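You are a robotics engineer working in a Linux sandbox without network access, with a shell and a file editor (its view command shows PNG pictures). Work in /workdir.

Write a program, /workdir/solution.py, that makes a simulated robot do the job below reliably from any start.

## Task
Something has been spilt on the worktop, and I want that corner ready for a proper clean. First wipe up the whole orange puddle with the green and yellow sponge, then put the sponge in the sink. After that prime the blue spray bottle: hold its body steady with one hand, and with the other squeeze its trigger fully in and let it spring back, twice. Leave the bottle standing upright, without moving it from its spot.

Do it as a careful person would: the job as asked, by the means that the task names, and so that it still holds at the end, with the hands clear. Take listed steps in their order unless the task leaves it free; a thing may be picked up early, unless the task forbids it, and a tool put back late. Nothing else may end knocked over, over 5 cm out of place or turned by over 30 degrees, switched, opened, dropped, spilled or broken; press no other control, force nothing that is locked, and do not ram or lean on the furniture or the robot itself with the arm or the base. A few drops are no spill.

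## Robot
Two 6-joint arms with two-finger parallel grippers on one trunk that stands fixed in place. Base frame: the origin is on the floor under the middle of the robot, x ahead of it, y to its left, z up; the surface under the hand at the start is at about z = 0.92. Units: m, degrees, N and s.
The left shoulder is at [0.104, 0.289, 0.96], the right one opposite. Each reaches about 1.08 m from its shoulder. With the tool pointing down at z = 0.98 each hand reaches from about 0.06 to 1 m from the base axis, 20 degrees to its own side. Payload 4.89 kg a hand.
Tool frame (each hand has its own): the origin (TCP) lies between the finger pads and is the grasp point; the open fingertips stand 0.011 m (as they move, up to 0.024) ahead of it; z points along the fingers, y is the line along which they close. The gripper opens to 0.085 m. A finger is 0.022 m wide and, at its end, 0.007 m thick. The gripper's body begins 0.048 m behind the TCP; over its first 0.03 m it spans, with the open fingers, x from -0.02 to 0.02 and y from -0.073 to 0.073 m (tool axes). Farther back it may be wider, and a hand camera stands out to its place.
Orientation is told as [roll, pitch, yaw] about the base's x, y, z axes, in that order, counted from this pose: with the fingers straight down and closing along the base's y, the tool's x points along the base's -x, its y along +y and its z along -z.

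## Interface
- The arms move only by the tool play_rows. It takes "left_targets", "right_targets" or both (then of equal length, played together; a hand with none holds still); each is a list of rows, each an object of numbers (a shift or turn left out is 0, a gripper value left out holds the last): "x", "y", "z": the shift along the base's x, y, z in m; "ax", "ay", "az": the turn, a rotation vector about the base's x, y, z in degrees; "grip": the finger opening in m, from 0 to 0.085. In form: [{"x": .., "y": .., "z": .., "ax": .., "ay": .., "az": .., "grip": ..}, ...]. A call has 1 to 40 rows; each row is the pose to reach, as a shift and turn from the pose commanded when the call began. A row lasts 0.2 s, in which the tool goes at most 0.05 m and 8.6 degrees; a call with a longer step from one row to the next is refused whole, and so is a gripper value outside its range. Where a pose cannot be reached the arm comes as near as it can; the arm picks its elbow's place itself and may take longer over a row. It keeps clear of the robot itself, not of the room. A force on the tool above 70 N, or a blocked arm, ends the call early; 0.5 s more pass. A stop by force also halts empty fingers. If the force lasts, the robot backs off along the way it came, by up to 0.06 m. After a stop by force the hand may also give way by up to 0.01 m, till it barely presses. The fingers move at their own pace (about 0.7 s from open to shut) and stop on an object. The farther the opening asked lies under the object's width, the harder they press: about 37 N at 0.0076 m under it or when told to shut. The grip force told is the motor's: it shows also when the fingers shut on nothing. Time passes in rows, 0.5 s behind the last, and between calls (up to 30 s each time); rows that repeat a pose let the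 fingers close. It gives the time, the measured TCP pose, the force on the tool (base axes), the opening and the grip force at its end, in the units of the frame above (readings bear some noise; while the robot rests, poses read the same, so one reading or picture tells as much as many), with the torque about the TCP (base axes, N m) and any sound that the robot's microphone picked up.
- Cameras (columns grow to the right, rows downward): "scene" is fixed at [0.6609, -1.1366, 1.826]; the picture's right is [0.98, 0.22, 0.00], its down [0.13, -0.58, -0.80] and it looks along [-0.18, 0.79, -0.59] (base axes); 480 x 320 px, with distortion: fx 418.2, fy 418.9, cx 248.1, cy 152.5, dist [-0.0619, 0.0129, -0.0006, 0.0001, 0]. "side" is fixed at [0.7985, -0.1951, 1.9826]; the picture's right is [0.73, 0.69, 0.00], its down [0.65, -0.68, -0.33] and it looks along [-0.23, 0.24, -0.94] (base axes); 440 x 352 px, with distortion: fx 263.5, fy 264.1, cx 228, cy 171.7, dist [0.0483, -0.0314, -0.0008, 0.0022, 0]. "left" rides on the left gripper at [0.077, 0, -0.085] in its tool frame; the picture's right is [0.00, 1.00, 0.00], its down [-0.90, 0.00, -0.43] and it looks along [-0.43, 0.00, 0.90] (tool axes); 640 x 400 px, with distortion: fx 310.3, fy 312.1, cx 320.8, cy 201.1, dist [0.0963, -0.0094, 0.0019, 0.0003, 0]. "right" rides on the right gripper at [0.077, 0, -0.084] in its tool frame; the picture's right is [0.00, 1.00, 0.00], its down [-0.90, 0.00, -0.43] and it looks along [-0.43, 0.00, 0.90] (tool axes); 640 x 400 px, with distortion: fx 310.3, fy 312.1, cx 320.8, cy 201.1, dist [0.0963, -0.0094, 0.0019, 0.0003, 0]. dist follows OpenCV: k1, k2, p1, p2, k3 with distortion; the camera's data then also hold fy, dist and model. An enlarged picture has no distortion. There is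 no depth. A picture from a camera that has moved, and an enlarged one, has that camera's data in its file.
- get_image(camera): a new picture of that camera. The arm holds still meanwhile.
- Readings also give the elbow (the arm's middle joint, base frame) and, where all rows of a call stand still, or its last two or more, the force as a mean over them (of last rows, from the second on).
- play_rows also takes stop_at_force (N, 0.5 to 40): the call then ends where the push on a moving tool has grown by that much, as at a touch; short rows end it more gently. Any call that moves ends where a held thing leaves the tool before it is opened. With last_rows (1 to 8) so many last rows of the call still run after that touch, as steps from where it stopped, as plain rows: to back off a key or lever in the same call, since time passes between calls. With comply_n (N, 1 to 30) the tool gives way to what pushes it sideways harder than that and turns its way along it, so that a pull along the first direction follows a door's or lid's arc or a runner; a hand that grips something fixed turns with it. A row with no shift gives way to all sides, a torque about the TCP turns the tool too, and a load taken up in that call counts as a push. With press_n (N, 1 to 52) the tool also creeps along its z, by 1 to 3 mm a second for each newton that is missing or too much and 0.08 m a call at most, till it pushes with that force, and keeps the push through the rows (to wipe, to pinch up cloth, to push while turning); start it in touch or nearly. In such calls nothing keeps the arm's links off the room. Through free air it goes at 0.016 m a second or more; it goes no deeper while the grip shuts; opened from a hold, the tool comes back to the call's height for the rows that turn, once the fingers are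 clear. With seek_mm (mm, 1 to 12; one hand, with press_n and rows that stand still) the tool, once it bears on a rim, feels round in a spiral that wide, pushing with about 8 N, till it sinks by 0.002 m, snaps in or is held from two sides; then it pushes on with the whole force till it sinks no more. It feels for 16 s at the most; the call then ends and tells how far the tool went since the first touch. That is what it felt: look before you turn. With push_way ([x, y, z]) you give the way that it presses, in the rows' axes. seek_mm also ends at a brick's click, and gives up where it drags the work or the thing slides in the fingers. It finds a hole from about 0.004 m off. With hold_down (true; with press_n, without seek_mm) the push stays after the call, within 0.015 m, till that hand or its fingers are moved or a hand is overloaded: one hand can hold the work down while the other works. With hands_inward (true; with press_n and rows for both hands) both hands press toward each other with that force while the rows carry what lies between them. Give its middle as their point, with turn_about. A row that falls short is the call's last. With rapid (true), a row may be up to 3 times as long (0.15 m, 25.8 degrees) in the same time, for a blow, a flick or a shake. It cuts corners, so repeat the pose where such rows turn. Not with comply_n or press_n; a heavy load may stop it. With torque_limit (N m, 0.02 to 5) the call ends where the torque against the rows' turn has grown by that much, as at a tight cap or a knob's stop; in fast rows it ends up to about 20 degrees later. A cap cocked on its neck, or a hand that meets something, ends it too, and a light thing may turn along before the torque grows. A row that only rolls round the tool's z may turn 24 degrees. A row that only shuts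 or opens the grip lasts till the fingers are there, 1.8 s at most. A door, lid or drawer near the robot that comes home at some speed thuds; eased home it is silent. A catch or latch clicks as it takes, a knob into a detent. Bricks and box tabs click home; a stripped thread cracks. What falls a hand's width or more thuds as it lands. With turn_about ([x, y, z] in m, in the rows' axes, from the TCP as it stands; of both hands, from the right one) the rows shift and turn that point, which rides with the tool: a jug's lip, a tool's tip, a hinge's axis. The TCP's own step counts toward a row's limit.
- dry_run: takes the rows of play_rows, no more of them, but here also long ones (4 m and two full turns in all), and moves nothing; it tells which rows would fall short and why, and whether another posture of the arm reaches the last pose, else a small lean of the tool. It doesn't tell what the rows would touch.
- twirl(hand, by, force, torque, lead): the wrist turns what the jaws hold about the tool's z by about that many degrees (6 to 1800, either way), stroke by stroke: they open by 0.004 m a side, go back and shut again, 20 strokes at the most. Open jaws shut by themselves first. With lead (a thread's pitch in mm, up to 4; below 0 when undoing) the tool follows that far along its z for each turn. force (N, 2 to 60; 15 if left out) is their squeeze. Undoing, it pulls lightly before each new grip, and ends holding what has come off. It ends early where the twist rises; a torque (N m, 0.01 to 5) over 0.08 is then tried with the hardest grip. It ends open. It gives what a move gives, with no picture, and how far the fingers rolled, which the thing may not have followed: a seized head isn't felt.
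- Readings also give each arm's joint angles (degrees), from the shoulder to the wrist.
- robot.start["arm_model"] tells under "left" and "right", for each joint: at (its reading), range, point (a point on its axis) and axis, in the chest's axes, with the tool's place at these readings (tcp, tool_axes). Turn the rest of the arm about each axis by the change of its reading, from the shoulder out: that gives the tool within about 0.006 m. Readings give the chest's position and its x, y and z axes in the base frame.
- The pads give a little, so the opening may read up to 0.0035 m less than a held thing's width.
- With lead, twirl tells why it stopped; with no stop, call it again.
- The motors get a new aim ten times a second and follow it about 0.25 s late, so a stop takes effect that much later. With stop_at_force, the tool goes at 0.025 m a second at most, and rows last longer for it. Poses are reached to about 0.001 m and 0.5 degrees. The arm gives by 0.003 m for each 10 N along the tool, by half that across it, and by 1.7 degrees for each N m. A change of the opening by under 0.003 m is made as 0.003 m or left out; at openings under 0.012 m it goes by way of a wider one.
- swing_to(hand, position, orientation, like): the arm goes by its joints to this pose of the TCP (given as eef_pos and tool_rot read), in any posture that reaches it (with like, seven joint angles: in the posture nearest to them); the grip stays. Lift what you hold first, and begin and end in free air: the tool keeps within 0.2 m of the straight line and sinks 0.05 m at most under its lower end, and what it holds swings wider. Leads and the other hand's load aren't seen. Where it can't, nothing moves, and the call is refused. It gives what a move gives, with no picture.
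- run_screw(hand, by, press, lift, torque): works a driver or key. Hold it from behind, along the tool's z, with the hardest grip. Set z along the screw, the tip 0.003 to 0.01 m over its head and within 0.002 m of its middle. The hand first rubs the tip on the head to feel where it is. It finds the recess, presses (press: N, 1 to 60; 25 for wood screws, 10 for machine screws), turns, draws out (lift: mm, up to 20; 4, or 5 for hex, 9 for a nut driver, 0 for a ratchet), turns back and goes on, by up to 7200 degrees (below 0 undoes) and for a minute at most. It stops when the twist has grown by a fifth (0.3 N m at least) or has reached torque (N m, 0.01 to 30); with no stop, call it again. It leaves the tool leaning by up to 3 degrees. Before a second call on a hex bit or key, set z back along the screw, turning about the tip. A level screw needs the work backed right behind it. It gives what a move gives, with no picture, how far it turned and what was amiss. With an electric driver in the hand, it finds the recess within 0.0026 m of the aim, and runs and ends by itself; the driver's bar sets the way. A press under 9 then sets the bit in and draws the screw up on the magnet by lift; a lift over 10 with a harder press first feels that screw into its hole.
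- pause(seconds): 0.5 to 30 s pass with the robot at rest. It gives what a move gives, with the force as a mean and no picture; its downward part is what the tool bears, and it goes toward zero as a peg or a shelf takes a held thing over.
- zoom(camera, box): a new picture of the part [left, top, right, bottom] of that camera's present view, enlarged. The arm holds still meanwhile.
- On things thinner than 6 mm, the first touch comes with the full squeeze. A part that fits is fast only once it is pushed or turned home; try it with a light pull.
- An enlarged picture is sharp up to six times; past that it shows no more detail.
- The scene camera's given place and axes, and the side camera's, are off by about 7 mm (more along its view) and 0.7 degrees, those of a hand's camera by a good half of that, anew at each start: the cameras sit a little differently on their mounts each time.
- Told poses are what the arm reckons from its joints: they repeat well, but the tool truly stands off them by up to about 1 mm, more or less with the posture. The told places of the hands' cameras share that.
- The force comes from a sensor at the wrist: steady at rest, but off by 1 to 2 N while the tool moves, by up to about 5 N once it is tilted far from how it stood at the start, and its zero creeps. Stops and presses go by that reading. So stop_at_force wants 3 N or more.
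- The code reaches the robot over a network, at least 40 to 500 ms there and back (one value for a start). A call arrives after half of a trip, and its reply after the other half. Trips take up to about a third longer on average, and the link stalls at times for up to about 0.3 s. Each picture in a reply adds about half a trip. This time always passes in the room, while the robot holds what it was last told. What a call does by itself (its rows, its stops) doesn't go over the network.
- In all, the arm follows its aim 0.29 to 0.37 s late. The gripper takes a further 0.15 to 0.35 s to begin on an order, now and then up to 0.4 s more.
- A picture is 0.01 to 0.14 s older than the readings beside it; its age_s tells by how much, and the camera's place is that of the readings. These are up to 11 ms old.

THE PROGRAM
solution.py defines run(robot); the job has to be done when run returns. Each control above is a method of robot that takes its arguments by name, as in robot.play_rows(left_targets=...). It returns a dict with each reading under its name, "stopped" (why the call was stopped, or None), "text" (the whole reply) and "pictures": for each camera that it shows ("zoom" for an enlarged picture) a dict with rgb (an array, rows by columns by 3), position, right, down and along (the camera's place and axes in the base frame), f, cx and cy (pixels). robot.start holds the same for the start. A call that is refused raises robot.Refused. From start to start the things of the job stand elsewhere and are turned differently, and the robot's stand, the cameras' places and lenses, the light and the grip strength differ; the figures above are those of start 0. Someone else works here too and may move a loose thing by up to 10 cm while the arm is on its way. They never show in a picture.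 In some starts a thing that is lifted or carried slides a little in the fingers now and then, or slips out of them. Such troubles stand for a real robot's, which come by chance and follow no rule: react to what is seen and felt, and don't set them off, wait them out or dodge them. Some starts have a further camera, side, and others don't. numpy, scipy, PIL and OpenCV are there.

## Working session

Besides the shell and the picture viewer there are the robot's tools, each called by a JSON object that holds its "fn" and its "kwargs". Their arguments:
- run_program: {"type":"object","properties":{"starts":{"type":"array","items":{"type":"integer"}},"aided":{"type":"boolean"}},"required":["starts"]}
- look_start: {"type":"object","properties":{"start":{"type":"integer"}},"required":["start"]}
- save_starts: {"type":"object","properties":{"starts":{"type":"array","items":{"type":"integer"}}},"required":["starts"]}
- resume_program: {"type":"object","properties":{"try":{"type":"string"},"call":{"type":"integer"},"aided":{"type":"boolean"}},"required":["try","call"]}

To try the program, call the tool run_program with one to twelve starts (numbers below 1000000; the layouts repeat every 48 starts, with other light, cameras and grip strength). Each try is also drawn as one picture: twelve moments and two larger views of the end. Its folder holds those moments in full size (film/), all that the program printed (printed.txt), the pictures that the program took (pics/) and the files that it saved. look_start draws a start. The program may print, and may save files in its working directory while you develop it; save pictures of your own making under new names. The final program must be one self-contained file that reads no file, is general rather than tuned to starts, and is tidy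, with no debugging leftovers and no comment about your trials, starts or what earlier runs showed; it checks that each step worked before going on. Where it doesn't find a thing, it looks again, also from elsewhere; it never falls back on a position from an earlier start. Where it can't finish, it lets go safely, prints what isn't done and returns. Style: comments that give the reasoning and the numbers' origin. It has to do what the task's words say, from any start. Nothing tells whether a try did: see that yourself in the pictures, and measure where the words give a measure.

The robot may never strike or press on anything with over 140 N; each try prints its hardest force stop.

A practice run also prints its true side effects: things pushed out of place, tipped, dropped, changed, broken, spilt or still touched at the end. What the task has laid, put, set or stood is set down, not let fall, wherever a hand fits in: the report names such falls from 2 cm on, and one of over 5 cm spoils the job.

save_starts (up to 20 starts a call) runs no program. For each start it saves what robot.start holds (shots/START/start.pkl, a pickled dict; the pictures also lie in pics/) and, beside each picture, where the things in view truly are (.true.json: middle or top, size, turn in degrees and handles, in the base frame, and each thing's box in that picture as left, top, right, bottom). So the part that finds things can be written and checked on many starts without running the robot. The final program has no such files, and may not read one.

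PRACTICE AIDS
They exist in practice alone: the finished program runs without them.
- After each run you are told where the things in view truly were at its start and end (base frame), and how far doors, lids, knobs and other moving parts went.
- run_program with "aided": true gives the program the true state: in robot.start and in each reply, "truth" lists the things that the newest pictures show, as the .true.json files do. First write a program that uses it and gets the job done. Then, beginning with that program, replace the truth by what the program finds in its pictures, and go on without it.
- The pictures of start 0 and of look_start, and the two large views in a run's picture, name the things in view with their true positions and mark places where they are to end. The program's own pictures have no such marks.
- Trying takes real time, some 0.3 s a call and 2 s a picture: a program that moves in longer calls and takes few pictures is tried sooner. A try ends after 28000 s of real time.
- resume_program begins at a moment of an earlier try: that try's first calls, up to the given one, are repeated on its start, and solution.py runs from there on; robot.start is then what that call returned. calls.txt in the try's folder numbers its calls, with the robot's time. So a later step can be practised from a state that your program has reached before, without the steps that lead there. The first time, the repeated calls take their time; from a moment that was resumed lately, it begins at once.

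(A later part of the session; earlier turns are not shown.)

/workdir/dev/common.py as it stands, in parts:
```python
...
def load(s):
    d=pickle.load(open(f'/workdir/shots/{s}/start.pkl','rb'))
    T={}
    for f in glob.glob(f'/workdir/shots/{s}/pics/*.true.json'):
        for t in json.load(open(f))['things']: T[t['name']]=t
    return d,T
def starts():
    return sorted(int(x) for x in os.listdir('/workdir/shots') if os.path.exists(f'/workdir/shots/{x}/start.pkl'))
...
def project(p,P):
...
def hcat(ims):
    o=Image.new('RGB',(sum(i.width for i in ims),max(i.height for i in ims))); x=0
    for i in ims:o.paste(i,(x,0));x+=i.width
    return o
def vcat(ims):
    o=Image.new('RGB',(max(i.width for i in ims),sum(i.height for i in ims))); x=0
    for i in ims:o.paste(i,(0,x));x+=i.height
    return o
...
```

```bash
mkdir -p /workdir/src && cd /workdir/src && cat > a_model.py <<'E'
import cv2
import numpy as np
from scipy.optimize import least_squares
from scipy.spatial.transform import Rotation

# ------------------------------------------------------------------ measures
TOP = 0.92                      # height of the worktop, from the task
UP = np.array([0.0, 0.0, 1.0])
HANDS = ("left", "right")
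OTHER = {"left": "right", "right": "left"}
OPEN = 0.085                    # widest opening of the fingers

# The sponge, the bottle and the sink were measured in rectified pictures.
SPONGE = np.array([0.090, 0.060, 0.032])    # length, width, thickness
BASIN = np.array([0.180, 0.232])            # half of the opening along x and y
BASIN_FLOOR = TOP - 0.184
# The bottle's own frame: origin under the neck, x along the nozzle, z up.
# Body and neck: height, half width (along x), half thickness (along y).
PROFILE = np.array([
    (0.000, 0.048, 0.025), (0.006, 0.052, 0.028), (0.098, 0.052, 0.028),
    (0.110, 0.049, 0.027), (0.120, 0.045, 0.025), (0.140, 0.034, 0.020),
    (0.160, 0.023, 0.017), (0.172, 0.016, 0.015), (0.182, 0.0125, 0.0125),
    (0.206, 0.0125, 0.0125), (0.207, 0.0155, 0.0155), (0.225, 0.0155, 0.0155)])
HEAD_BOX = ((-0.039, -0.013, 0.225), (0.058, 0.013, 0.270))
TRIGGER_BOX = ((0.033, -0.008, 0.200), (0.047, 0.008, 0.245))

# What the arms keep away from, counted from the middle of the sink (which is
# found anew each time): low corner and high corner of a box.
FRONT_EDGE, BACK_WALL, SIDE_WALL = -0.30, 0.33, 1.055
FITTINGS = np.array([
    ((BACK_WALL, -3, 0), (3, 3, 3)),                    # tiled wall
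    ((-3, SIDE_WALL, 0), (3, 3, 3)),                    # side wall
    ((-0.75, 1.01, 1.24), (-0.60, 1.06, 1.42)),         # hook on the side wall
    ((-0.65, 1.02, 1.58), (-0.25, 1.06, 2.20)),         # picture frame
    ((0.10, 0.82, TOP), (0.33, 1.06, 1.00)),            # wire basket
    ((0.20, 0.84, TOP), (0.33, 0.91, 1.145)),           # cans in the basket
    ((0.13, 0.22, TOP), (0.33, 0.41, 1.055)),           # china duck
    ((0.23, 0.34, TOP), (0.33, 0.43, 1.10)),            # hand soap
    ((0.20, 0.12, TOP), (0.33, 0.24, 0.95)),            # soap saucer
    ((0.13, -0.11, TOP), (0.33, 0.09, 1.235)),          # tap
    ((0.10, -0.56, TOP), (0.33, -0.27, 1.12)),          # toothbrush caddy
    ((-0.155, -0.015, 0), (-0.085, 0.055, 0.765))])     # plug lying in the sink
# The robot's own mast, head and shelf, in the base frame.
TRUNK = np.array([
    ((-0.11, -0.03, 0.0), (-0.04, 0.03, 1.50)),
    ((-0.13, -0.09, 1.46), (0.05, 0.09, 1.62)),
    ((-0.11, -0.57, 0.0), (0.22, 0.57, 0.80))])


class Trouble(Exception):
    """A step cannot be carried out as it was planned."""


# ------------------------------------------------------------------ geometry
def unit(v):
    return v / np.linalg.norm(v, axis=-1, keepdims=True)


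def heading(degrees):
    a = np.radians(degrees)
    return np.array([np.cos(a), np.sin(a), 0.0])


def bearing(v):
    return float(np.degrees(np.arctan2(v[1], v[0])))


def wrap(degrees, period=360.0):
    return (degrees + period / 2) % period - period / 2


def yawed(degrees):
    return np.column_stack([heading(degrees), heading(degrees + 90), UP])


def aim(azimuth, dip):
    """Tool axes for fingers that point along the azimuth, dip degrees under
    the level, and close level; the camera hangs on the near, lower side."""
    z = np.cos(np.radians(dip)) * heading(azimuth) - np.sin(np.radians(dip)) * UP
    y = heading(azimuth + 90)
    return np.column_stack([np.cross(y, z), y, z])


def box_distance(points, low, high):
    out = np.maximum(np.asarray(low) - points, points - np.asarray(high))
    return np.linalg.norm(np.maximum(out, 0), axis=-1) + np.minimum(out.max(axis=-1), 0)


def bottle_distance(points, bottle):
    """Distance of points from the bottle, whose pose is (x, y, yaw)."""
    p = (points - [bottle[0], bottle[1], TOP]) @ yawed(bottle[2])
    wide, thick = (np.interp(p[..., 2], PROFILE[:, 0], PROFILE[:, i]) for i in (1, 2))
    side = np.hypot(np.maximum(abs(p[..., 0]) - wide + thick, 0), p[..., 1]) - thick
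    # Over the sloping shoulder a level gap counts only by the slope's cosine.
    side = np.where(p[..., 2] > 0.10, 0.88 * side, side)
    body = np.where(p[..., 2] > 0.225, np.hypot(np.maximum(side, 0), p[..., 2] - 0.225), side)
    return np.minimum(body, np.minimum(box_distance(p, *HEAD_BOX), box_distance(p, *TRIGGER_BOX)))


def worktop_distance(points, sink):
    """Distance of points from the worktop with the basin let into it."""
    over = points[..., 2] - TOP
    inside = (BASIN - abs(points[..., :2] - sink)).min(axis=-1)
    free = np.maximum(np.maximum(inside, sink[0] + FRONT_EDGE - points[..., 0]), 0)
    rim = np.where(free > 0, np.hypot(free, np.maximum(over, 0)), over)
    return np.where(inside > 0, np.minimum(rim, points[..., 2] - BASIN_FLOOR), rim)


# ---------------------------------------------------------------- arm model
def hand_balls(opening):
    """The gripper as balls (x, y, z, radius) in the tool frame, from the
    task's figures and from pictures taken with the other hand."""
    ahead = 0.013 * (1 - (opening / OPEN) ** 2)     # the tips advance as they shut
    balls = [(0.080, 0, -0.095, 0.021), (0.052, 0, -0.112, 0.012),      # camera
             (-0.038, 0, -0.100, 0.026)]                                # box opposite
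    balls += [(0, 0, z, 0.040) for z in (-0.120, -0.145, -0.170, -0.195)]
    for s in (-1, 1):
        balls += [(0, s * 0.018, -0.068, 0.022), (0, s * 0.056, -0.080, 0.018),
                  (0, s * (0.040 + opening / 5), -0.058 + ahead, 0.019),
                  (0, s * (opening / 2 + 0.016), -0.038 + ahead, 0.016),
                  (0, s * (opening / 2 + 0.003), -0.017 + ahead, 0.011),
                  (0, s * (opening / 2 + 0.003), ahead, 0.011)]
    return np.array(balls)


class Arm:
    """Closed-form kinematics of one arm. Joint vectors hold the six joints
    that move, in degrees, as the readings count them."""
    MOVING = [0, 1, 3, 4, 5, 6]
    # Link lengths and side offsets, as read from robot.start["arm_model"].
    UPPER, FORE, WRIST, TOOL = 0.425, 0.392, 0.100, 0.242
    OUT_UPPER, OUT_FORE, OUT_WRIST = 0.138, 0.007, 0.134

    def __init__(self, hand, start):
        model = start["arm_model"][hand]
        self.side = 1.0 if hand == "right" else -1.0
        self.base = np.array(start["chest position"]) + model["point"][0]
        self.range = np.array(model["range"])[self.MOVING]

    def frames(self, q):
        """Joint places and axes for an array of joint vectors."""
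        a = np.radians(np.atleast_2d(q))[:, :, None]
        turn = self.side * a[:, 0]
        ahead = np.hstack([np.cos(turn), np.sin(turn), 0 * turn])
        inward = self.side * np.cross(UP, ahead)
        upper = np.sin(a[:, 1]) * ahead + np.cos(a[:, 1]) * UP
        fore = np.sin(a[:, 1] + a[:, 2]) * ahead + np.cos(a[:, 1] + a[:, 2]) * UP
        pitch = a[:, 1] + a[:, 2] - a[:, 3]
        link = np.cos(pitch) * ahead - np.sin(pitch) * UP
        z = np.cos(a[:, 4]) * inward - np.sin(a[:, 4]) * (np.sin(pitch) * ahead + np.cos(pitch) * UP)
        x = -np.cos(a[:, 5]) * link - self.side * np.sin(a[:, 5]) * np.cross(z, link)
        elbow = self.base + self.UPPER * upper + self.OUT_FORE * inward
        wrist1 = elbow + self.FORE * fore
        wrist2 = wrist1 + (self.OUT_WRIST - self.OUT_FORE) * inward
        wrist3 = wrist2 + self.WRIST * link
        return dict(inward=inward, upper=upper, fore=fore, link=link, elbow=elbow, wrist1=wrist1,
                    wrist2=wrist2, wrist3=wrist3, tcp=wrist3 + self.TOOL * z,
                    axes=np.stack([x, np.cross(z, x), z], axis=-1))

    def forward(self, q):
        f = self.frames(q)
        return f["tcp"], f["axes"]

    def inverse(self, tcp, axes, flip=1):
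        """Joints for a pose with the elbow up and the wrist as at the start,
        or None where it is out of reach, at a joint's end or near a singular
        posture (where a small step of the tool would swing the arm)."""
        z = axes[:, 2]
        centre = tcp - self.TOOL * z - self.base
        reach = np.hypot(centre[0], centre[1])
        if reach < self.OUT_WRIST + 0.04:
            return None
        turn = bearing(centre) - np.degrees(np.arcsin(self.side * self.OUT_WRIST / reach))
        ahead = heading(turn)
        inward = self.side * heading(turn + 90)
        bend = flip*np.arccos(np.clip(z @ inward, -1, 1))
        if abs(np.sin(bend)) < 0.25:
            return None
        pitch = np.arctan2(-flip*z @ ahead, -flip*z[2])
        link = np.cos(pitch) * ahead - np.sin(pitch) * UP
        wrist = centre - self.WRIST * link
        out, high = wrist @ ahead, wrist[2]
        cosine = (out ** 2 + high ** 2 - self.UPPER ** 2 - self.FORE ** 2) / (2 * self.UPPER * self.FORE)
        if abs(cosine) > 0.97:
            return None
        elbow = np.arccos(cosine)
        lift = np.arctan2(out, high) - np.arctan2(self.FORE * np.sin(elbow), self.UPPER + self.FORE * cosine)
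        roll = self.side * np.arctan2(-axes[:, 0] @ np.cross(z, link), -axes[:, 0] @ link)
        q = np.degrees([0, lift, elbow, lift + elbow - pitch, bend, roll])
        q[0] = self.side * wrap(turn)
        q[3] = wrap(q[3]-100)+100
        return q if np.all((q > self.range[:, 0] + 4) & (q < self.range[:, 1] - 4)) else None

    def balls(self, q, hand):
        """The arm as balls for an array of joint vectors: centres, radii and
        the part of each (0 upper arm, 1 forearm, 2 wrist, 3 hand and load).
        The radii are the links' as seen in pictures, rounded up."""
        f = self.frames(q)
        n, z = f["inward"], f["axes"][:, :, 2]
        tubes = [(self.base + 0 * n, n, -0.01, 0.15, 0.064, 0),
                 (self.base + self.OUT_UPPER * n, f["upper"], 0.06, 0.40, 0.053, 0),
                 (f["elbow"], n, 0.01, 0.145, 0.060, 1),
                 (f["elbow"], f["fore"], 0.06, 0.36, 0.043, 1),
                 (f["wrist1"], n, -0.02, 0.09, 0.043, 2),
                 (f["wrist2"], f["link"], -0.02, 0.06, 0.043, 2),
                 (f["wrist3"], z, -0.02, 0.015, 0.043, 2)]
        centres, radii, parts = [], [], []
        for origin, way, first, last, radius, part in tubes:
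            steps = np.linspace(first, last, int((last - first) / 0.04) + 2)
            centres.append(origin[:, None] + steps[:, None] * way[:, None])
            radii += [radius] * len(steps)
            parts += [part] * len(steps)
        centres.append(f["tcp"][:, None] + hand[:, :3] @ f["axes"].transpose(0, 2, 1))
        return np.hstack(centres), np.r_[radii, hand[:, 3]], np.r_[parts, [3] * len(hand)]


def gap_between(a, b):
    """Least gap between two sets of balls, for each posture of the first."""
    (ca, ra), (cb, rb) = a, b
    square = (ca ** 2).sum(-1)[..., None] + (cb ** 2).sum(-1)[..., None, :] - 2 * ca @ np.swapaxes(cb, -1, -2)
    return (np.sqrt(np.maximum(square, 0)) - ra[:, None] - rb).min(axis=(-1, -2))
E
cd ../dev && cat > t1.py <<'E'
from common import *
exec(open('../src/a_model.py').read())
d,T=load(0)
arms={h:Arm(h,d) for h in HANDS}
S=pickle.load(open('../runs/004_start0/shots0.pkl','rb'))
for n,s in S.items():
    if 'reading' not in s: continue
    r=s['reading']
    for h in HANDS:
        q=np.array(r[h+'_joint angles'])[Arm.MOVING]
        p,R=arms[h].forward(q)
        Rm=Rotation.from_euler('xyz',r[h+'_tool_rot'],degrees=True).as_matrix()@np.diag([-1.,1,-1])
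        qi=arms[h].inverse(np.array(r[h+'_eef_pos']),Rm)
        print(n,h,(p[0]-r[h+'_eef_pos']).round(4),round(np.degrees(Rotation.from_matrix(R[0]@Rm.T).magnitude()),2),None if qi is None else (qi-q).round(1))
# overlay
ims=[]
for s,c in [(6,'scene'),(47,'side'),(24,'scene'),(3,'scene')]:
    d,T=load(s); p=d['pictures'][c]; im=Image.fromarray(p['rgb']).resize((p['rgb'].shape[1]*2,p['rgb'].shape[0]*2),Image.LANCZOS); D=ImageDraw.Draw(im)
    for h in HANDS:
        C,r,_=Arm(h,d).balls(np.array(d[h+'_joint angles'])[Arm.MOVING],hand_balls(0.085))
        uv,z=project(p,C[0])
        for (u,v),zz,rr in zip(uv*2,z,r):
            k=2*p['f']*rr/zz; D.ellipse([u-k,v-k,u+k,v+k],outline='red')
    o=np.r_[T['sink']['top'][:2],0]
    for lo,hi in list(FITTINGS[2:]+o)+list(TRUNK):
        lo=lo.copy(); lo[2]=max(lo[2],0.72)
        for ax in range(3):
            for i in (0,1):
                for j in (0,1):
                    a=lo.copy(); b=hi.copy(); k1,k2=[k for k in range(3) if k!=ax]
                    a[k1]=b[k1]=(lo,hi)[i][k1]; a[k2]=b[k2]=(lo,hi)[j][k2]
                    uv,z=project(p,np.linspace(a,b,5))
                    if (z>0.2).all() and abs(uv).max()<800: D.line([tuple(x) for x in uv*2],fill='lime')
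    ims.append(im)
vcat([hcat(ims[:2]),hcat(ims[2:])]).save('a.png')
E
python3 t1.py
```

```text
Traceback (most recent call last):
  File "/workdir/dev/t1.py", line 10, in <module>
    q=np.array(r[h+'_joint angles'])[Arm.MOVING]
               ~^^^^^^^^^^^^^^^^^^^
KeyError: 'left_joint angles'
```

View /workdir/dev/a.png

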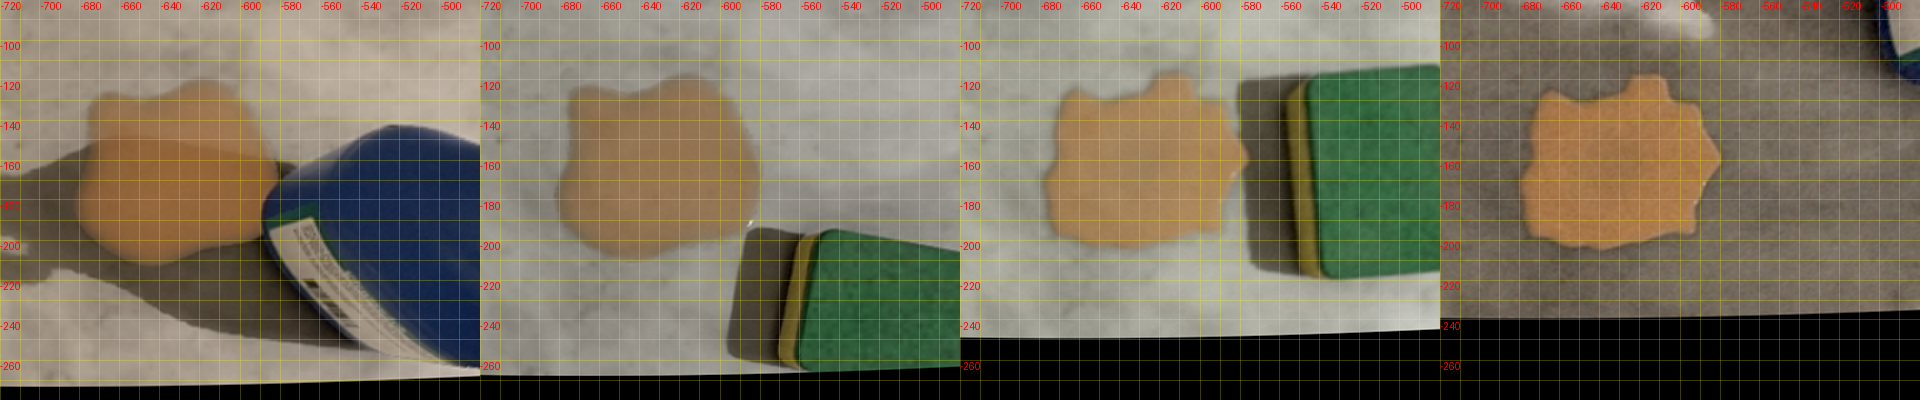

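```bash
cd /workdir/dev && python3 - <<'E'
s=open('t1.py').read()
s=s.replace("""for n,s in S.items():
    if 'reading' not in s: continue
    r=s['reading']
""","""print(S['top']['reading'])
extra={'left_joint angles':[17.4, -30.8, 0.0, 150.9, 174.2, 101.8, 8.4],'left_eef_pos':[0.3895, 0.2278, 1.0702],'left_tool_rot':[0,-55,-3],'right_eef_pos': [0.3596, -0.08, 1.4199],'right_tool_rot': [0.1, -64.4, 89.6],'right_joint angles': [-2.4, -21.6, 0.0, 84.8, 58.8, 25.6, -94.8]}
for n,r in enumerate([load(s)[0] for s in (0,1,6,33)]+[extra]):
""")
open('t1.py','w').write(s)
E
python3 t1.py
```

```text
{'stopped': None, 'text': 'taken', 'taken': '', 'truth': [{'name': 'sponge', 'centre': [0.408, 0.108, 0.936], 'corners': [[0.46, 0.124, 0.923], [0.413, 0.162, 0.923], [0.356, 0.092, 0.949], [0.403, 0.054, 0.923]], 'top_z': 0.952}, {'name': 'sink', 'top': [0.614, -0.253, 0.736], 'size': [0.44, 0.34], 'yaw': -90.0}, {'name': 'glass cleaner spray', 'centre': [0.541, 0.221, 1.055], 'size': [0.111, 0.058, 0.27], 'yaw': -3.0, 'tilt': 0, 'foot_top_z': [0.92, 1.19]}, {'name': 'glass cleaner spray trigger', 'centre': [0.504, 0.223, 1.145], 'handles': [[0.497, 0.223, 1.14]], 'moves': 'turns', 'axis': [-0.05, -1.0, 0.0], 'pivot': [0.508, 0.222, 1.168], 'now': -0.0, 'shut_open': [0.0, 20.0]}, {'name': 'hand soap bottle pump', 'centre': [0.902, 0.123, 1.084], 'handles': [[0.898, 0.128, 1.091]], 'moves': 'slides', 'axis': [0.0, 0.0, -1.0], 'now': -0.0, 'shut_open': [0.0, 0.013]}, {'name': 'china duck', 'centre': [0.82, 0.061, 0.985], 'size': [0.183, 0.089, 0.13], 'yaw': -50.0, 'tilt': 0, 'foot_top_z': [0.92, 1.049]}, {'name': 'nail brush', 'centre': [0.827, 0.051, 0.966], 'size': [0.072, 0.03, 0.053], 'yaw': -50.0, 'tilt': 0, 'foot_top_z': [0.94, 0.993]}, {'name': 'hand soap bottle', 'centre': [0.898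, 0.128, 0.991], 'size': [0.064, 0.064, 0.143], 'yaw': 40.0, 'tilt': 0, 'foot_top_z': [0.92, 1.063]}]}
0 left [-0.0001  0.0004 -0.0001] 0.0 [ 0.1  0.  -0.  -0.   0.   0.1]
0 right [-0.      0.0001 -0.0001] 0.0 [-0. -0. -0. -0.  0. -0.]
1 left [-0.0002  0.0002 -0.0001] 0.0 [ 0.  0. -0. -0.  0.  0.]
1 right [-0.0002  0.0002 -0.0003] 0.0 [-0.   0.  -0.1 -0.   0.  -0. ]
2 left [ 0.0001  0.0001 -0.0003] 0.0 [ 0.  -0.  -0.  -0.1  0.   0. ]
2 right [-0.0006  0.0003 -0.0001] 0.0 [-0.   0.1 -0.1 -0.   0.  -0. ]
3 left [-0.0005  0.0001 -0.0003] 0.1 [ 0.1  0.  -0.   0.1  0.   0.1]
3 right [-0.0002 -0.0002 -0.    ] 0.07 [ 0.  -0.   0.   0.1  0.   0. ]
4 left [-0.0001  0.0004  0.0002] 0.06 [ 0.1  0.1  0.   0.1 -0.   0. ]
4 right [-0.0003  0.0001 -0.0001] 0.09 [ 0.   0.1 -0.1 -0.   0.1  0. ]
```

View /workdir/dev/a.png

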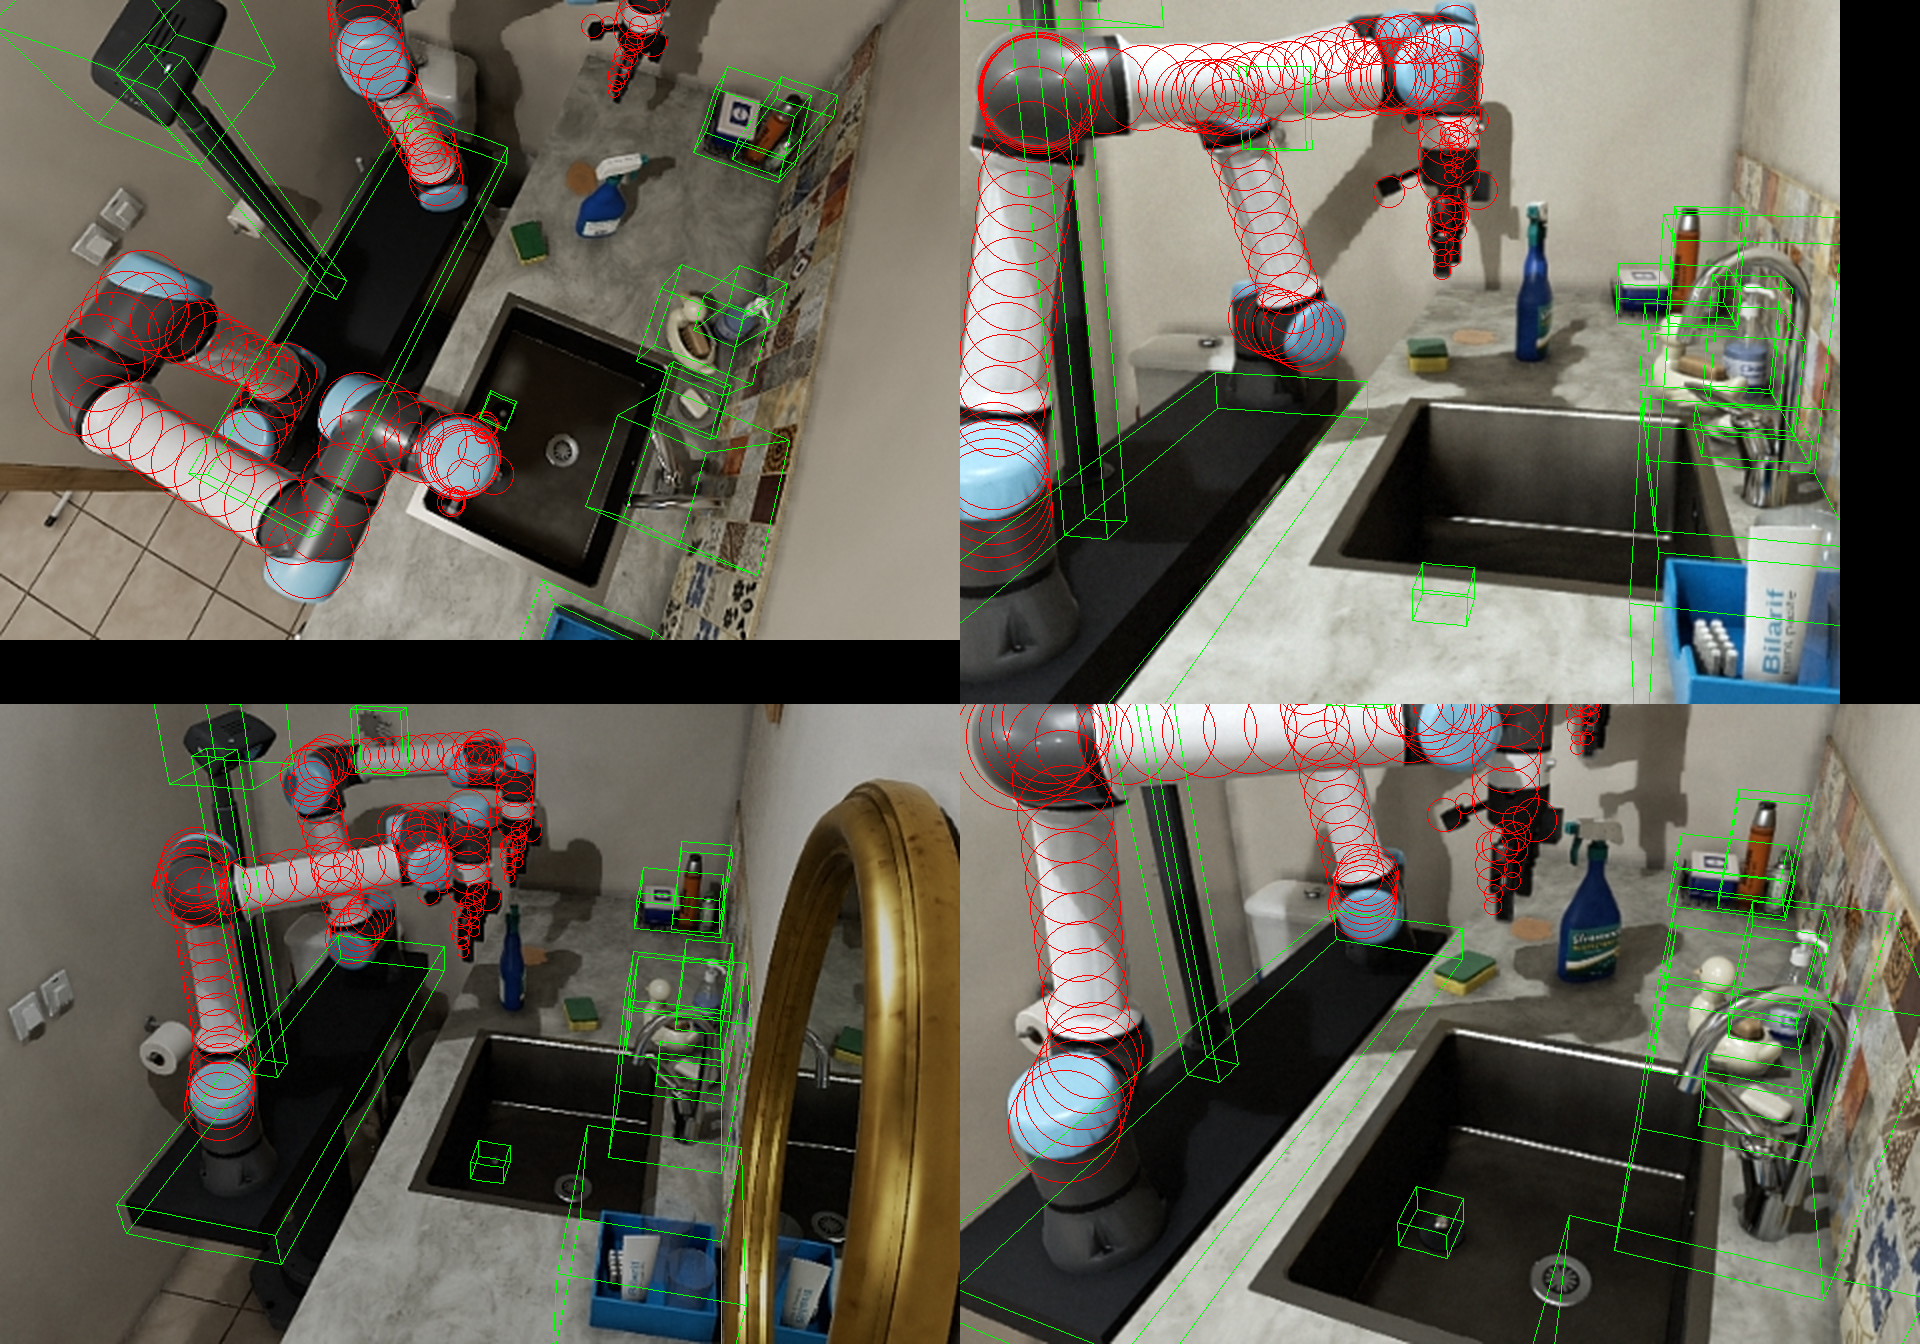

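```bash
cd /workdir/dev && sed -i 's/(f\["elbow"\], n, 0.01, 0.145, 0.060, 1)/(f["elbow"], n, 0.01, 0.15, 0.062, 1)/; s/(f\["wrist1"\], n, -0.02, 0.09, 0.043, 2)/(f["wrist1"], n, -0.025, 0.09, 0.044, 2)/; s/(f\["wrist2"\], f\["link"\], -0.02, 0.06, 0.043, 2)/(f["wrist2"], f["link"], -0.022, 0.06, 0.043, 2)/; s/(f\["wrist3"\], z, -0.02, 0.015, 0.043, 2)/(f["wrist3"], z, -0.025, 0.015, 0.043, 2)/' ../src/a_model.py && cat >> common.py <<'E'
def true_bottle(T):
    b=T['glass cleaner spray']; yaw=b['yaw']+180; a=np.radians(yaw)
    return np.array([b['centre'][0]-0.003*np.cos(a),b['centre'][1]-0.003*np.sin(a),(yaw+180)%360-180])
E
cat > t2.py <<'E'
from common import *
import sys,time
exec(open('../src/a_model.py').read())
def room(C,r,part,sink):
    g=worktop_distance(C,sink)
    F=np.concatenate([FITTINGS+np.r_[sink,0],TRUNK])
    g=np.minimum(g,box_distance(C[:,:,None],F[:,0],F[:,1]).min(-1))
    return (g-r).min(1)
def selfgap(C,r,part):
    return gap_between((C[:,part>=2],r[part>=2]),(C[:,part==0],r[part==0]))
def plan(arms,sink,b,flips):
    O=np.array([b[0],b[1],TOP]); Rb=yawed(b[2])
    H={h:[] for h in HANDS}; Q={h:[] for h in HANDS}
    for h in HANDS:
      for flip in flips:
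       for roll in ((1,-1) if len(flips)>1 else (1,)):
        for sg in (1,-1):
            for dip in (20,25,30,35,40,45,50,55):
              for z0,u0 in ((0.065,0.028),(0.09,0.024)):
                R=aim(b[2]+(180 if sg>0 else 0),dip)*[roll,roll,1]; p=O+Rb@[sg*u0,0,z0]
                qs=[arms[h].inverse(p-k*R[:,2],R,flip) for k in (0,0.07)]
                if any(q is None for q in qs): continue
                C,r,part=arms[h].balls(np.array(qs),hand_balls(0.085))
                bd=bottle_distance(C,b)-r
                fing=np.zeros(len(r),bool); fing[-12:]=True; fing[[-12,-6]]=False
                c=min(room(C,r,part,sink).min(),selfgap(C,r,part).min(),bd[:,part<3].min(),bd[:,(part==3)&~fing].min()+0.02)
                if c>0:H[h].append((c,C[0],r,(h,flip,roll,sg,dip,z0)))
            for dip in (10,20,30,40):
              for da in (0,-10,10):
                t=np.radians(dip); z0=0.222-0.011/np.cos(t)-0.012*np.tan(t)
                R=aim(b[2]+sg*90+da,dip)*[roll,roll,1]; p=O+Rb@[0.0155,0,z0]
                qs=[arms[h].inverse(p-k*R[:,2],R,flip) for k in (0,0.07)]
                if any(q is None for q in qs): continue
                C,r,part=arms[h].balls(np.array(qs),hand_balls(0.085))
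                bd=bottle_distance(C,b)-r
                c=min(room(C,r,part,sink).min(),selfgap(C,r,part).min(),bd[:,part<3].min())
                if c>0:Q[h].append((c,C,r,(h,flip,roll,sg,dip,da)))
    best=(-1,)
    for h in HANDS:
        if not Q[OTHER[h]]: continue
        QC=np.concatenate([x[1] for x in Q[OTHER[h]]]); qc=np.array([x[0] for x in Q[OTHER[h]]]); qr=Q[OTHER[h]][0][2]
        for c,C,r,tag in sorted(H[h],key=lambda x:-x[0]):
            if c<best[0]: break
            g=gap_between((QC,qr),(C,r)).reshape(-1,2).min(1)
            sc=np.minimum(np.minimum(g,qc),c); i=sc.argmax()
            if sc[i]>best[0]: best=(round(sc[i],3),round(c,3),round(qc[i],3),round(g[i],3),tag,Q[OTHER[h]][i][3])
    return best
if __name__=='__main__':
  for s in starts():
    d,T=load(s); arms={h:Arm(h,d) for h in HANDS}; sink=np.array(T['sink']['top'][:2]); b=true_bottle(T)
    p=plan(arms,sink,b,(1,))
    print(s,b.round(2),*p)
    if p[0]<0.02: print('      both:',*plan(arms,sink,b,(1,-1)))
E
time python3 t2.py
```

```text
0 [  0.54   0.22 177.  ] 0.026 0.026 0.096 0.029 ('right', 1, 1, 1, 20, 0.09) ('left', 1, 1, 1, 10, 0)
1 [ 0.67  0.41 95.  ] 0.024 0.024 0.088 0.025 ('right', 1, 1, -1, 45, 0.065) ('left', 1, 1, -1, 10, 0)
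2 [  0.69   0.53 176.  ] -1
      both: -1
3 [   0.54    0.23 -139.  ] 0.035 0.035 0.038 0.041 ('left', 1, 1, -1, 25, 0.09) ('right', 1, 1, -1, 30, -10)
4 [0.52 0.07 3.  ] 0.035 0.035 0.079 0.036 ('right', 1, 1, -1, 25, 0.09) ('left', 1, 1, 1, 30, -10)
5 [  0.64   0.41 124.  ] 0.026 0.026 0.088 0.029 ('left', 1, 1, 1, 20, 0.09) ('right', 1, 1, -1, 10, 0)
6 [ 0.53  0.35 32.  ] 0.035 0.035 0.091 0.04 ('right', 1, 1, -1, 25, 0.09) ('left', 1, 1, 1, 30, 0)
7 [4.00e-01 1.00e-01 1.31e+02] 0.036 0.036 0.096 0.053 ('right', 1, 1, -1, 30, 0.065) ('left', 1, 1, 1, 10, 10)
8 [   0.65    0.52 -110.  ] -1
      both: -1
9 [   0.46    0.23 -127.  ] 0.035 0.035 0.042 0.042 ('left', 1, 1, -1, 25, 0.09) ('right', 1, 1, -1, 20, 0)
10 [ 0.59  0.24 79.  ] 0.035 0.035 0.09 0.041 ('right', 1, 1, -1, 25, 0.09) ('left', 1, 1, -1, 10, 0)
11 [   0.59    0.16 -159.  ] 0.026 0.026 0.096 0.027 ('right', 1, 1, 1, 20, 0.09) ('left', 1, 1, 1, 20, 0)
12 [ 0.46  0.24 47.  ] 0.035 0.035 0.096 0.04 ('right', 1, 1, -1, 25, 0.09) ('left', 1, 1, 1, 30, 0)
13 [ 0.42  0.15 19.  ] 0.035 0.035 0.064 0.042 ('right', 1, 1, -1, 25, 0.09) ('left', 1, 1, 1, 20, 0)
14 [   0.36    0.4  -136.  ] 0.024 0.024 0.089 0.031 ('right', 1, 1, 1, 30, 0.065) ('left', 1, 1, -1, 20, -10)
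15 [  0.76   0.33 168.  ] 0.025 0.03 0.042 0.025 ('left', 1, 1, 1, 35, 0.065) ('right', 1, 1, -1, 10, -10)
16 [ 0.65  0.37 -2.  ] 0.035 0.035 0.036 0.041 ('right', 1, 1, -1, 25, 0.09) ('left', 1, 1, 1, 10, 0)
17 [ 0.48  0.05 14.  ] 0.035 0.035 0.096 0.036 ('right', 1, 1, -1, 25, 0.09) ('left', 1, 1, 1, 40, -10)
18 [  0.65   0.32 139.  ] 0.026 0.026 0.088 0.029 ('left', 1, 1, 1, 20, 0.09) ('right', 1, 1, -1, 10, 0)
19 [  0.68   0.38 -84.  ] 0.035 0.035 0.089 0.044 ('left', 1, 1, -1, 25, 0.09) ('right', 1, 1, 1, 10, 10)
20 [  0.66   0.33 154.  ] 0.025 0.03 0.069 0.025 ('left', 1, 1, 1, 35, 0.065) ('right', 1, 1, -1, 10, -10)
21 [   0.4     0.23 -133.  ] 0.035 0.035 0.067 0.041 ('left', 1, 1, -1, 25, 0.09) ('right', 1, 1, -1, 10, 0)
22 [   0.64    0.32 -158.  ] 0.025 0.03 0.096 0.025 ('right', 1, 1, 1, 35, 0.065) ('left', 1, 1, 1, 10, -10)
23 [ 0.6   0.06 50.  ] 0.035 0.035 0.088 0.041 ('right', 1, 1, -1, 25, 0.09) ('left', 1, 1, -1, 10, 0)
24 [  0.5    0.15 -73.  ] 0.035 0.035 0.085 0.041 ('left', 1, 1, -1, 25, 0.09) ('right', 1, 1, 1, 10, 0)
25 [  0.59   0.22 -27.  ] 0.035 0.035 0.046 0.036 ('right', 1, 1, -1, 25, 0.09) ('left', 1, 1, 1, 20, 10)
26 [   0.55    0.19 -121.  ] 0.035 0.035 0.049 0.039 ('left', 1, 1, -1, 25, 0.09) ('right', 1, 1, -1, 40, -10)
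27 [ 0.67  0.34 22.  ] 0.035 0.035 0.043 0.038 ('right', 1, 1, -1, 25, 0.09) ('left', 1, 1, 1, 40, 0)
28 [ 0.67  0.4  49.  ] 0.035 0.035 0.094 0.042 ('right', 1, 1, -1, 25, 0.09) ('left', 1, 1, -1, 20, 0)
29 [  0.63   0.27 -63.  ] 0.035 0.035 0.088 0.041 ('left', 1, 1, -1, 25, 0.09) ('right', 1, 1, 1, 10, 0)
30 [   0.42    0.35 -133.  ] 0.034 0.035 0.096 0.034 ('left', 1, 1, -1, 30, 0.09) ('right', 1, 1, -1, 20, -10)
31 [   0.74    0.46 -161.  ] -1
      both: -1
32 [   0.5     0.26 -115.  ] 0.023 0.03 0.066 0.023 ('right', 1, 1, 1, 35, 0.065) ('left', 1, 1, 1, 20, 10)
33 [0.62 0.43 2.  ] 0.035 0.035 0.084 0.036 ('left', 1, 1, -1, 25, 0.09) ('right', 1, 1, 1, 30, -10)
34 [   0.54    0.5  -163.  ] 0.023 0.03 0.051 0.023 ('left', 1, 1, 1, 35, 0.065) ('right', 1, 1, -1, 20, -10)
35 [  0.62   0.12 -22.  ] 0.035 0.035 0.045 0.041 ('right', 1, 1, -1, 25, 0.09) ('left', 1, 1, 1, 10, 0)
36 [  0.42   0.28 -11.  ] 0.027 0.027 0.084 0.028 ('right', 1, 1, -1, 40, 0.065) ('left', 1, 1, 1, 40, 10)
37 [ 6.00e-01  1.50e-01 -1.59e+02] 0.026 0.026 0.052 0.027 ('left', 1, 1, 1, 20, 0.09) ('right', 1, 1, -1, 20, -10)
38 [  0.71   0.39 133.  ] 0.026 0.026 0.077 0.029 ('left', 1, 1, 1, 20, 0.09) ('right', 1, 1, -1, 10, 0)
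40 [  0.62   0.44 135.  ] 0.026 0.026 0.088 0.029 ('left', 1, 1, 1, 20, 0.09) ('right', 1, 1, -1, 10, 0)
41 [ 0.49  0.25 43.  ] 0.035 0.035 0.043 0.042 ('right', 1, 1, -1, 25, 0.09) ('left', 1, 1, 1, 20, 0)
42 [   0.65    0.29 -134.  ] 0.025 0.03 0.091 0.025 ('right', 1, 1, 1, 35, 0.065) ('left', 1, 1, 1, 10, 10)
43 [   0.63    0.51 -106.  ] 0.025 0.03 0.089 0.025 ('right', 1, 1, 1, 35, 0.065) ('left', 1, 1, 1, 10, 10)
44 [   0.72    0.35 -154.  ] 0.025 0.03 0.074 0.025 ('right', 1, 1, 1, 35, 0.065) ('left', 1, 1, 1, 10, -10)
45 [   0.53    0.49 -179.  ] 0.027 0.027 0.041 0.034 ('left', 1, 1, -1, 40, 0.065) ('right', 1, 1, -1, 10, 0)
46 [  0.72   0.38 155.  ] 0.025 0.03 0.088 0.025 ('left', 1, 1, 1, 35, 0.065) ('right', 1, 1, -1, 10, -10)
47 [  0.57   0.38 -96.  ] 0.025 0.03 0.058 0.025 ('right', 1, 1, 1, 35, 0.065) ('left', 1, 1, 1, 10, -10)
real	0m2.757s
user	0m2.877s
sys	0m0.056s
```

```bash
cd /workdir/src && python3 - <<'E'
s=open('a_model.py').read()
s=s.replace("def inverse(self, tcp, axes, flip=1):","def inverse(self, tcp, axes):").replace("flip*np.arccos","np.arccos").replace("-flip*z @ ahead, -flip*z[2]","-z @ ahead, -z[2]").replace("wrap(q[3]-100)+100","wrap(q[3] - 100) + 100")
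open('a_model.py','w').write(s)
E
cat > b_rig.py <<'E'


# ------------------------------------------------------------------- motion
class Rig:
    """The robot, its newest readings and what it knows of its surroundings."""
    STEP, TURN = 0.04, 7.0      # per row, under the limits of 0.05 m and 8.6 degrees
    BERTH = 0.035               # the gap sought on the way from place to place

    def __init__(self, robot):
        self.robot = robot
        self.reading = robot.start
        self.arms = {hand: Arm(hand, robot.start) for hand in HANDS}
        self.load = {hand: np.zeros((0, 4)) for hand in HANDS}  # balls in the tool frame
        self.sink = None
        self.bottle = None
        self.random = np.random.default_rng(0)

    def pose(self, hand):
        turn = Rotation.from_euler("xyz", self.reading[hand + "_tool_rot"], degrees=True)
        return np.array(self.reading[hand + "_eef_pos"]), turn.as_matrix() * [-1, 1, -1]

    def joints(self, hand):
        return np.array(self.reading[hand + "_joint angles"])[Arm.MOVING]

    def gap(self, hand):
        return self.reading[hand + "_finger_gap"]

    def force(self, hand):
        return np.array(self.reading[hand + "_ft_force"])

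    def picture(self, camera):
        return self.robot.get_image(camera=camera)["pictures"][camera]

    def rest(self, seconds):
        self.reading = self.robot.pause(seconds=seconds)

    def balls(self, hand, q=None, opening=None):
        opening = self.gap(hand) if opening is None else opening
        tool = np.vstack([hand_balls(min(opening, OPEN)), self.load[hand]])
        return self.arms[hand].balls(self.joints(hand) if q is None else q, tool)

    def clearance(self, hand, q, opening=None, ignore=()):
        """Least gap around the arm for each posture in q. Name in ignore what
        the hand is meant to come close to: "worktop", "bottle" or "arm"."""
        centres, radii, parts = self.balls(hand, q, opening)
        tool = parts == 3
        boxes = np.concatenate([FITTINGS + np.r_[self.sink, 0], TRUNK])
        gaps = box_distance(centres[:, :, None], boxes[:, 0], boxes[:, 1]).min(axis=-1)
        near = {"worktop": worktop_distance(centres, self.sink)}
        if self.bottle is not None:
            near["bottle"] = bottle_distance(centres, self.bottle)
        for name, distance in near.items():
            if name in ignore:
                distance[:, tool] = np.inf
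            gaps = np.minimum(gaps, distance)
        gaps = (gaps - radii).min(axis=1)
        own = [(centres[:, pick], radii[pick]) for pick in (parts >= 2, parts == 0)]
        gaps = np.minimum(gaps, gap_between(*own))
        if "arm" not in ignore:
            gaps = np.minimum(gaps, gap_between((centres, radii), self.balls(OTHER[hand])[:2]))
        return gaps

    def postures(self, hand, poses):
        """Joint vectors along a run of poses, or None if the arm cannot follow."""
        q = [self.arms[hand].inverse(*pose) for pose in poses]
        if any(one is None for one in q) or (len(q) > 1 and abs(np.diff(q, axis=0)).max() > 100):
            return None
        return np.array(q)

    def room_for(self, hand, poses, **options):
        q = self.postures(hand, poses)
        return -1.0 if q is None else float(self.clearance(hand, q, **options).min())

    def play(self, hand, poses, grip=None, **options):
        """Run through poses, one a row. Gives the reason of a stop, or None."""
        while poses:
            tcp, axes = self.pose(hand)
            rows = []
            for place, turned in poses[:40]:
                turn = Rotation.from_matrix(turned @ axes.T).as_rotvec(degrees=True)
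                if rows and np.linalg.norm(turn) > 170:     # a rotation vector flips at 180
                    break
                rows.append(dict(zip(("x", "y", "z", "ax", "ay", "az"), map(float, np.r_[place - tcp, turn]))))
            if grip is not None:
                rows[0]["grip"] = float(grip)
            self.reading = self.robot.play_rows(**{hand + "_targets": rows}, **options)
            if self.reading["stopped"]:
                return self.reading["stopped"]
            poses = poses[len(rows):]
        return None

    def line(self, hand, tcp, axes=None, step=0.015, **options):
        """Go straight to a pose; step sets the pace."""
        start = self.pose(hand)
        end = (np.asarray(tcp, float), start[1] if axes is None else axes)
        return self.play(hand, between(start, end, step, 4.0)[1:] + [end], **options)

    def grip(self, hand, opening):
        self.reading = self.robot.play_rows(**{hand + "_targets": [{"grip": float(opening)}, {}, {}]})
        return self.gap(hand)

    def route(self, hand, goal):
        """A free way to the goal posture, straight in joint space between at
        most two stops. A hand that points down at both ends does so all along."""
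        arm, start = self.arms[hand], self.joints(hand)
        ends = self.clearance(hand, np.array([start, goal]))
        stops = [start, goal]
        for count in range(60):
            if count < 8:       # straight over either end
                tcp, axes = (f[0] for f in arm.forward(stops[count % 2]))
                tcp = tcp + UP * (0.06, 0.14, 0.24, 0.36)[count // 2]
            else:               # higher up or nearer to the robot, anywhere between
                tcp, axes = (f[0] for f in arm.forward(start + self.random.random() * (goal - start)))
                tcp = tcp + self.random.uniform((-0.2, -0.2, 0.0), (0.1, 0.2, 0.4))
            q = arm.inverse(tcp, axes)
            if q is not None and self.clearance(hand, q)[0] > self.BERTH:
                stops.append(q)
        others = range(2, len(stops))
        ways = [(0, 1)] + [(0, i, 1) for i in others] + [(0, i, j, 1) for i in others for j in others if i != j]
        ways.sort(key=lambda way: sum(np.linalg.norm((stops[i] - stops[j]) * (1, 1, 1, 0.5, 0.5, 0.2)) + 3
                                      for i, j in zip(way, way[1:])))
        free = {}

        def leg_is_free(i, j):
            if (i, j) not in free:
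                q = np.linspace(stops[i], stops[j], int(abs(stops[i] - stops[j])[:5].max() / 1.5) + 12)
                # Where an end is tighter than the berth, the gap has to widen away from it.
                tcp, need = arm.forward(q)[0], self.BERTH
                for index, end in ((i, tcp[0]), (j, tcp[-1])):
                    if index < 2:
                        need = np.minimum(need, ends[index] - 0.004 + 0.08 * np.linalg.norm(tcp - end, axis=1))
                free[i, j] = bool(np.all(self.clearance(hand, q) >= need))
            return free[i, j]

        for way in ways:
            if free.get(way[:2], True) and free.get(way[-2:], True) and all(map(leg_is_free, way, way[1:])):
                return [stops[i] for i in way]
        return None

    def travel(self, hand, tcp, axes, grip=None):
        """Take the hand through free air to a pose. Gives the reason of a stop."""
        arm = self.arms[hand]
        goal = arm.inverse(tcp, axes)
        way = None if goal is None else self.route(hand, goal)
        if way is None:
            raise Trouble(f"the {hand} hand has no free way to {np.round(tcp, 2)}")
        poses = []
        for a, b in zip(way, way[1:]):
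            # Eased legs: the arm follows late and would cut a corner taken at speed.
            for count in range(3, 200):
                share = (1 - np.cos(np.linspace(0, np.pi, count + 1))) / 2
                places, turns = arm.forward(a + share[:, None] * (b - a))
                swing = Rotation.from_matrix(turns[1:] @ turns[:-1].transpose(0, 2, 1)).magnitude()
                if (np.linalg.norm(np.diff(places, axis=0), axis=1).max() < self.STEP
                        and np.degrees(swing.max()) < self.TURN):
                    break
            poses += list(zip(places[1:], turns[1:]))
        return self.play(hand, poses + [(tcp, axes)], grip)


def between(start, end, step, turn=8.0):
    """Poses on the straight way from start to end, both included."""
    shift = end[0] - start[0]
    vector = Rotation.from_matrix(end[1] @ start[1].T).as_rotvec()
    count = int(max(np.linalg.norm(shift) / step, np.degrees(np.linalg.norm(vector)) / turn)) + 1
    return [(start[0] + share * shift, Rotation.from_rotvec(share * vector).as_matrix() @ start[1])
            for share in np.linspace(0, 1, count + 1)]
E
cat > ../dev/x_util.py <<'E'

import pickle
def truth(r): return {t['name']:t for t in r['truth']}
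def true_bottle(T):
    b=T['glass cleaner spray']; yaw=b['yaw']+180; a=np.radians(yaw)
    return np.array([b['centre'][0]-0.003*np.cos(a),b['centre'][1]-0.003*np.sin(a),(yaw+180)%360-180])
def true_sponge(T):
    c=np.array(T['sponge']['corners'])[:,:2]; e=[c[1]-c[0],c[3]-c[0],c[2]-c[0]]; e.sort(key=np.linalg.norm)
    return np.array(T['sponge']['centre']),wrap(bearing(e[1]),180)
SHOTS={}
def shot(rig,c,name):
    r=rig.robot.get_image(camera=c); SHOTS[name]=dict(r['pictures'][c]); SHOTS[name]['truth']=r.get('truth'); SHOTS[name]['reading']={k:v for k,v in rig.reading.items() if k!='pictures'}
    pickle.dump(SHOTS,open('shots.pkl','wb'))
    return truth(r) if 'truth' in r else None
def tell(rig,h,tag):
    r=rig.reading
    print(tag,'t',r['t'],r['stopped'],r[h+'_eef_pos'],r[h+'_tool_rot'],'F',r[h+'_ft_force'],'T',r[h+'_ft_torque'],'gap',r[h+'_finger_gap'],r[h+'_gripper_force'],[k for k in r if 'sound' in k or 'mean' in k])
E
cat > ../dev/x1.py <<'E'

def run(robot):
    rig=Rig(robot); T=truth(robot.start)
    rig.sink=np.array(T['sink']['top'][:2]); rig.bottle=true_bottle(T)
    c,yaw=true_sponge(T); h='left'
    rig.travel('right',np.array([0.42,-0.3,1.35]),aim(30,70)); tell(rig,'right','park')
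    R=aim(yaw,90)
    P=np.r_[rig.sink+[-0.165,0.635],TOP]
    rig.travel(h,c+UP*0.12,R); tell(rig,h,'over'); shot(rig,h,'over')
    print(rig.room_for(h,[(c+UP*0.012,R)],ignore=('worktop',)))
    rig.line(h,np.r_[c[:2],TOP+0.029]); tell(rig,h,'down'); shot(rig,h,'down')
    for g in (0.058,0.054,0.050,0.046):
        rig.grip(h,g); tell(rig,h,'grip %s'%g)
    print(shot(rig,h,'gripped')['sponge'])
    rig.line(h,c+UP*0.1); tell(rig,h,'up'); print(shot(rig,h,'up')['sponge'])
    R=aim(0,90)
    rig.travel(h,P+[0,0.11,0.08],R); tell(rig,h,'pre'); print(shot(rig,h,'pre')['sponge'])
    rig.line(h,P+[0,0.11,0.036]); tell(rig,h,'pre2')
    for z in (0.031,0.029,0.027,0.025,0.023):
        rig.line(h,P+[0,0.11,z]); tell(rig,h,'z %s'%z)
        if rig.force(h)[2]>8: break
    print(shot(rig,h,'pressed')['sponge'])
    p,R=rig.pose(h)
    rig.play(h,between((p,R),(p+[0,-0.14,0],R),0.012)[1:],press_n=6); tell(rig,h,'wiped'); print(rig.reading['text'][-400:])
    print(shot(rig,h,'wiped')['sponge'])
    rig.line(h,rig.pose(h)[0]+UP*0.1); rig.line(h,P+[0.03,0.1,0.15]); print(shot(rig,h,'after')['sponge']); tell(rig,h,'after')
E
cat > ../dev/build.sh <<'E'
#!/bin/bash
cd /workdir; cat src/a_model.py src/b_rig.py "$@" > solution.py
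E
cat > ../dev/sheet.py <<'E'
from common import *
import sys
S=pickle.load(open(sorted(glob.glob('/workdir/runs/*%s*/shots.pkl'%sys.argv[1]))[-1],'rb'))
names=sys.argv[2:] or list(S)
im=Image.new('RGB',(480*4,300*((len(names)+3)//4)))
for i,n in enumerate(names):
    p=Image.fromarray(S[n]['rgb']); p.thumbnail((480,300),Image.LANCZOS); ImageDraw.Draw(p).text((4,4),n,fill='yellow'); im.paste(p,(480*(i%4),300*(i//4)))
im.save('/workdir/dev/a.png')
E
chmod +x ../dev/build.sh; ../dev/build.sh dev/x_util.py dev/x1.py
```

```text
(no output)
```

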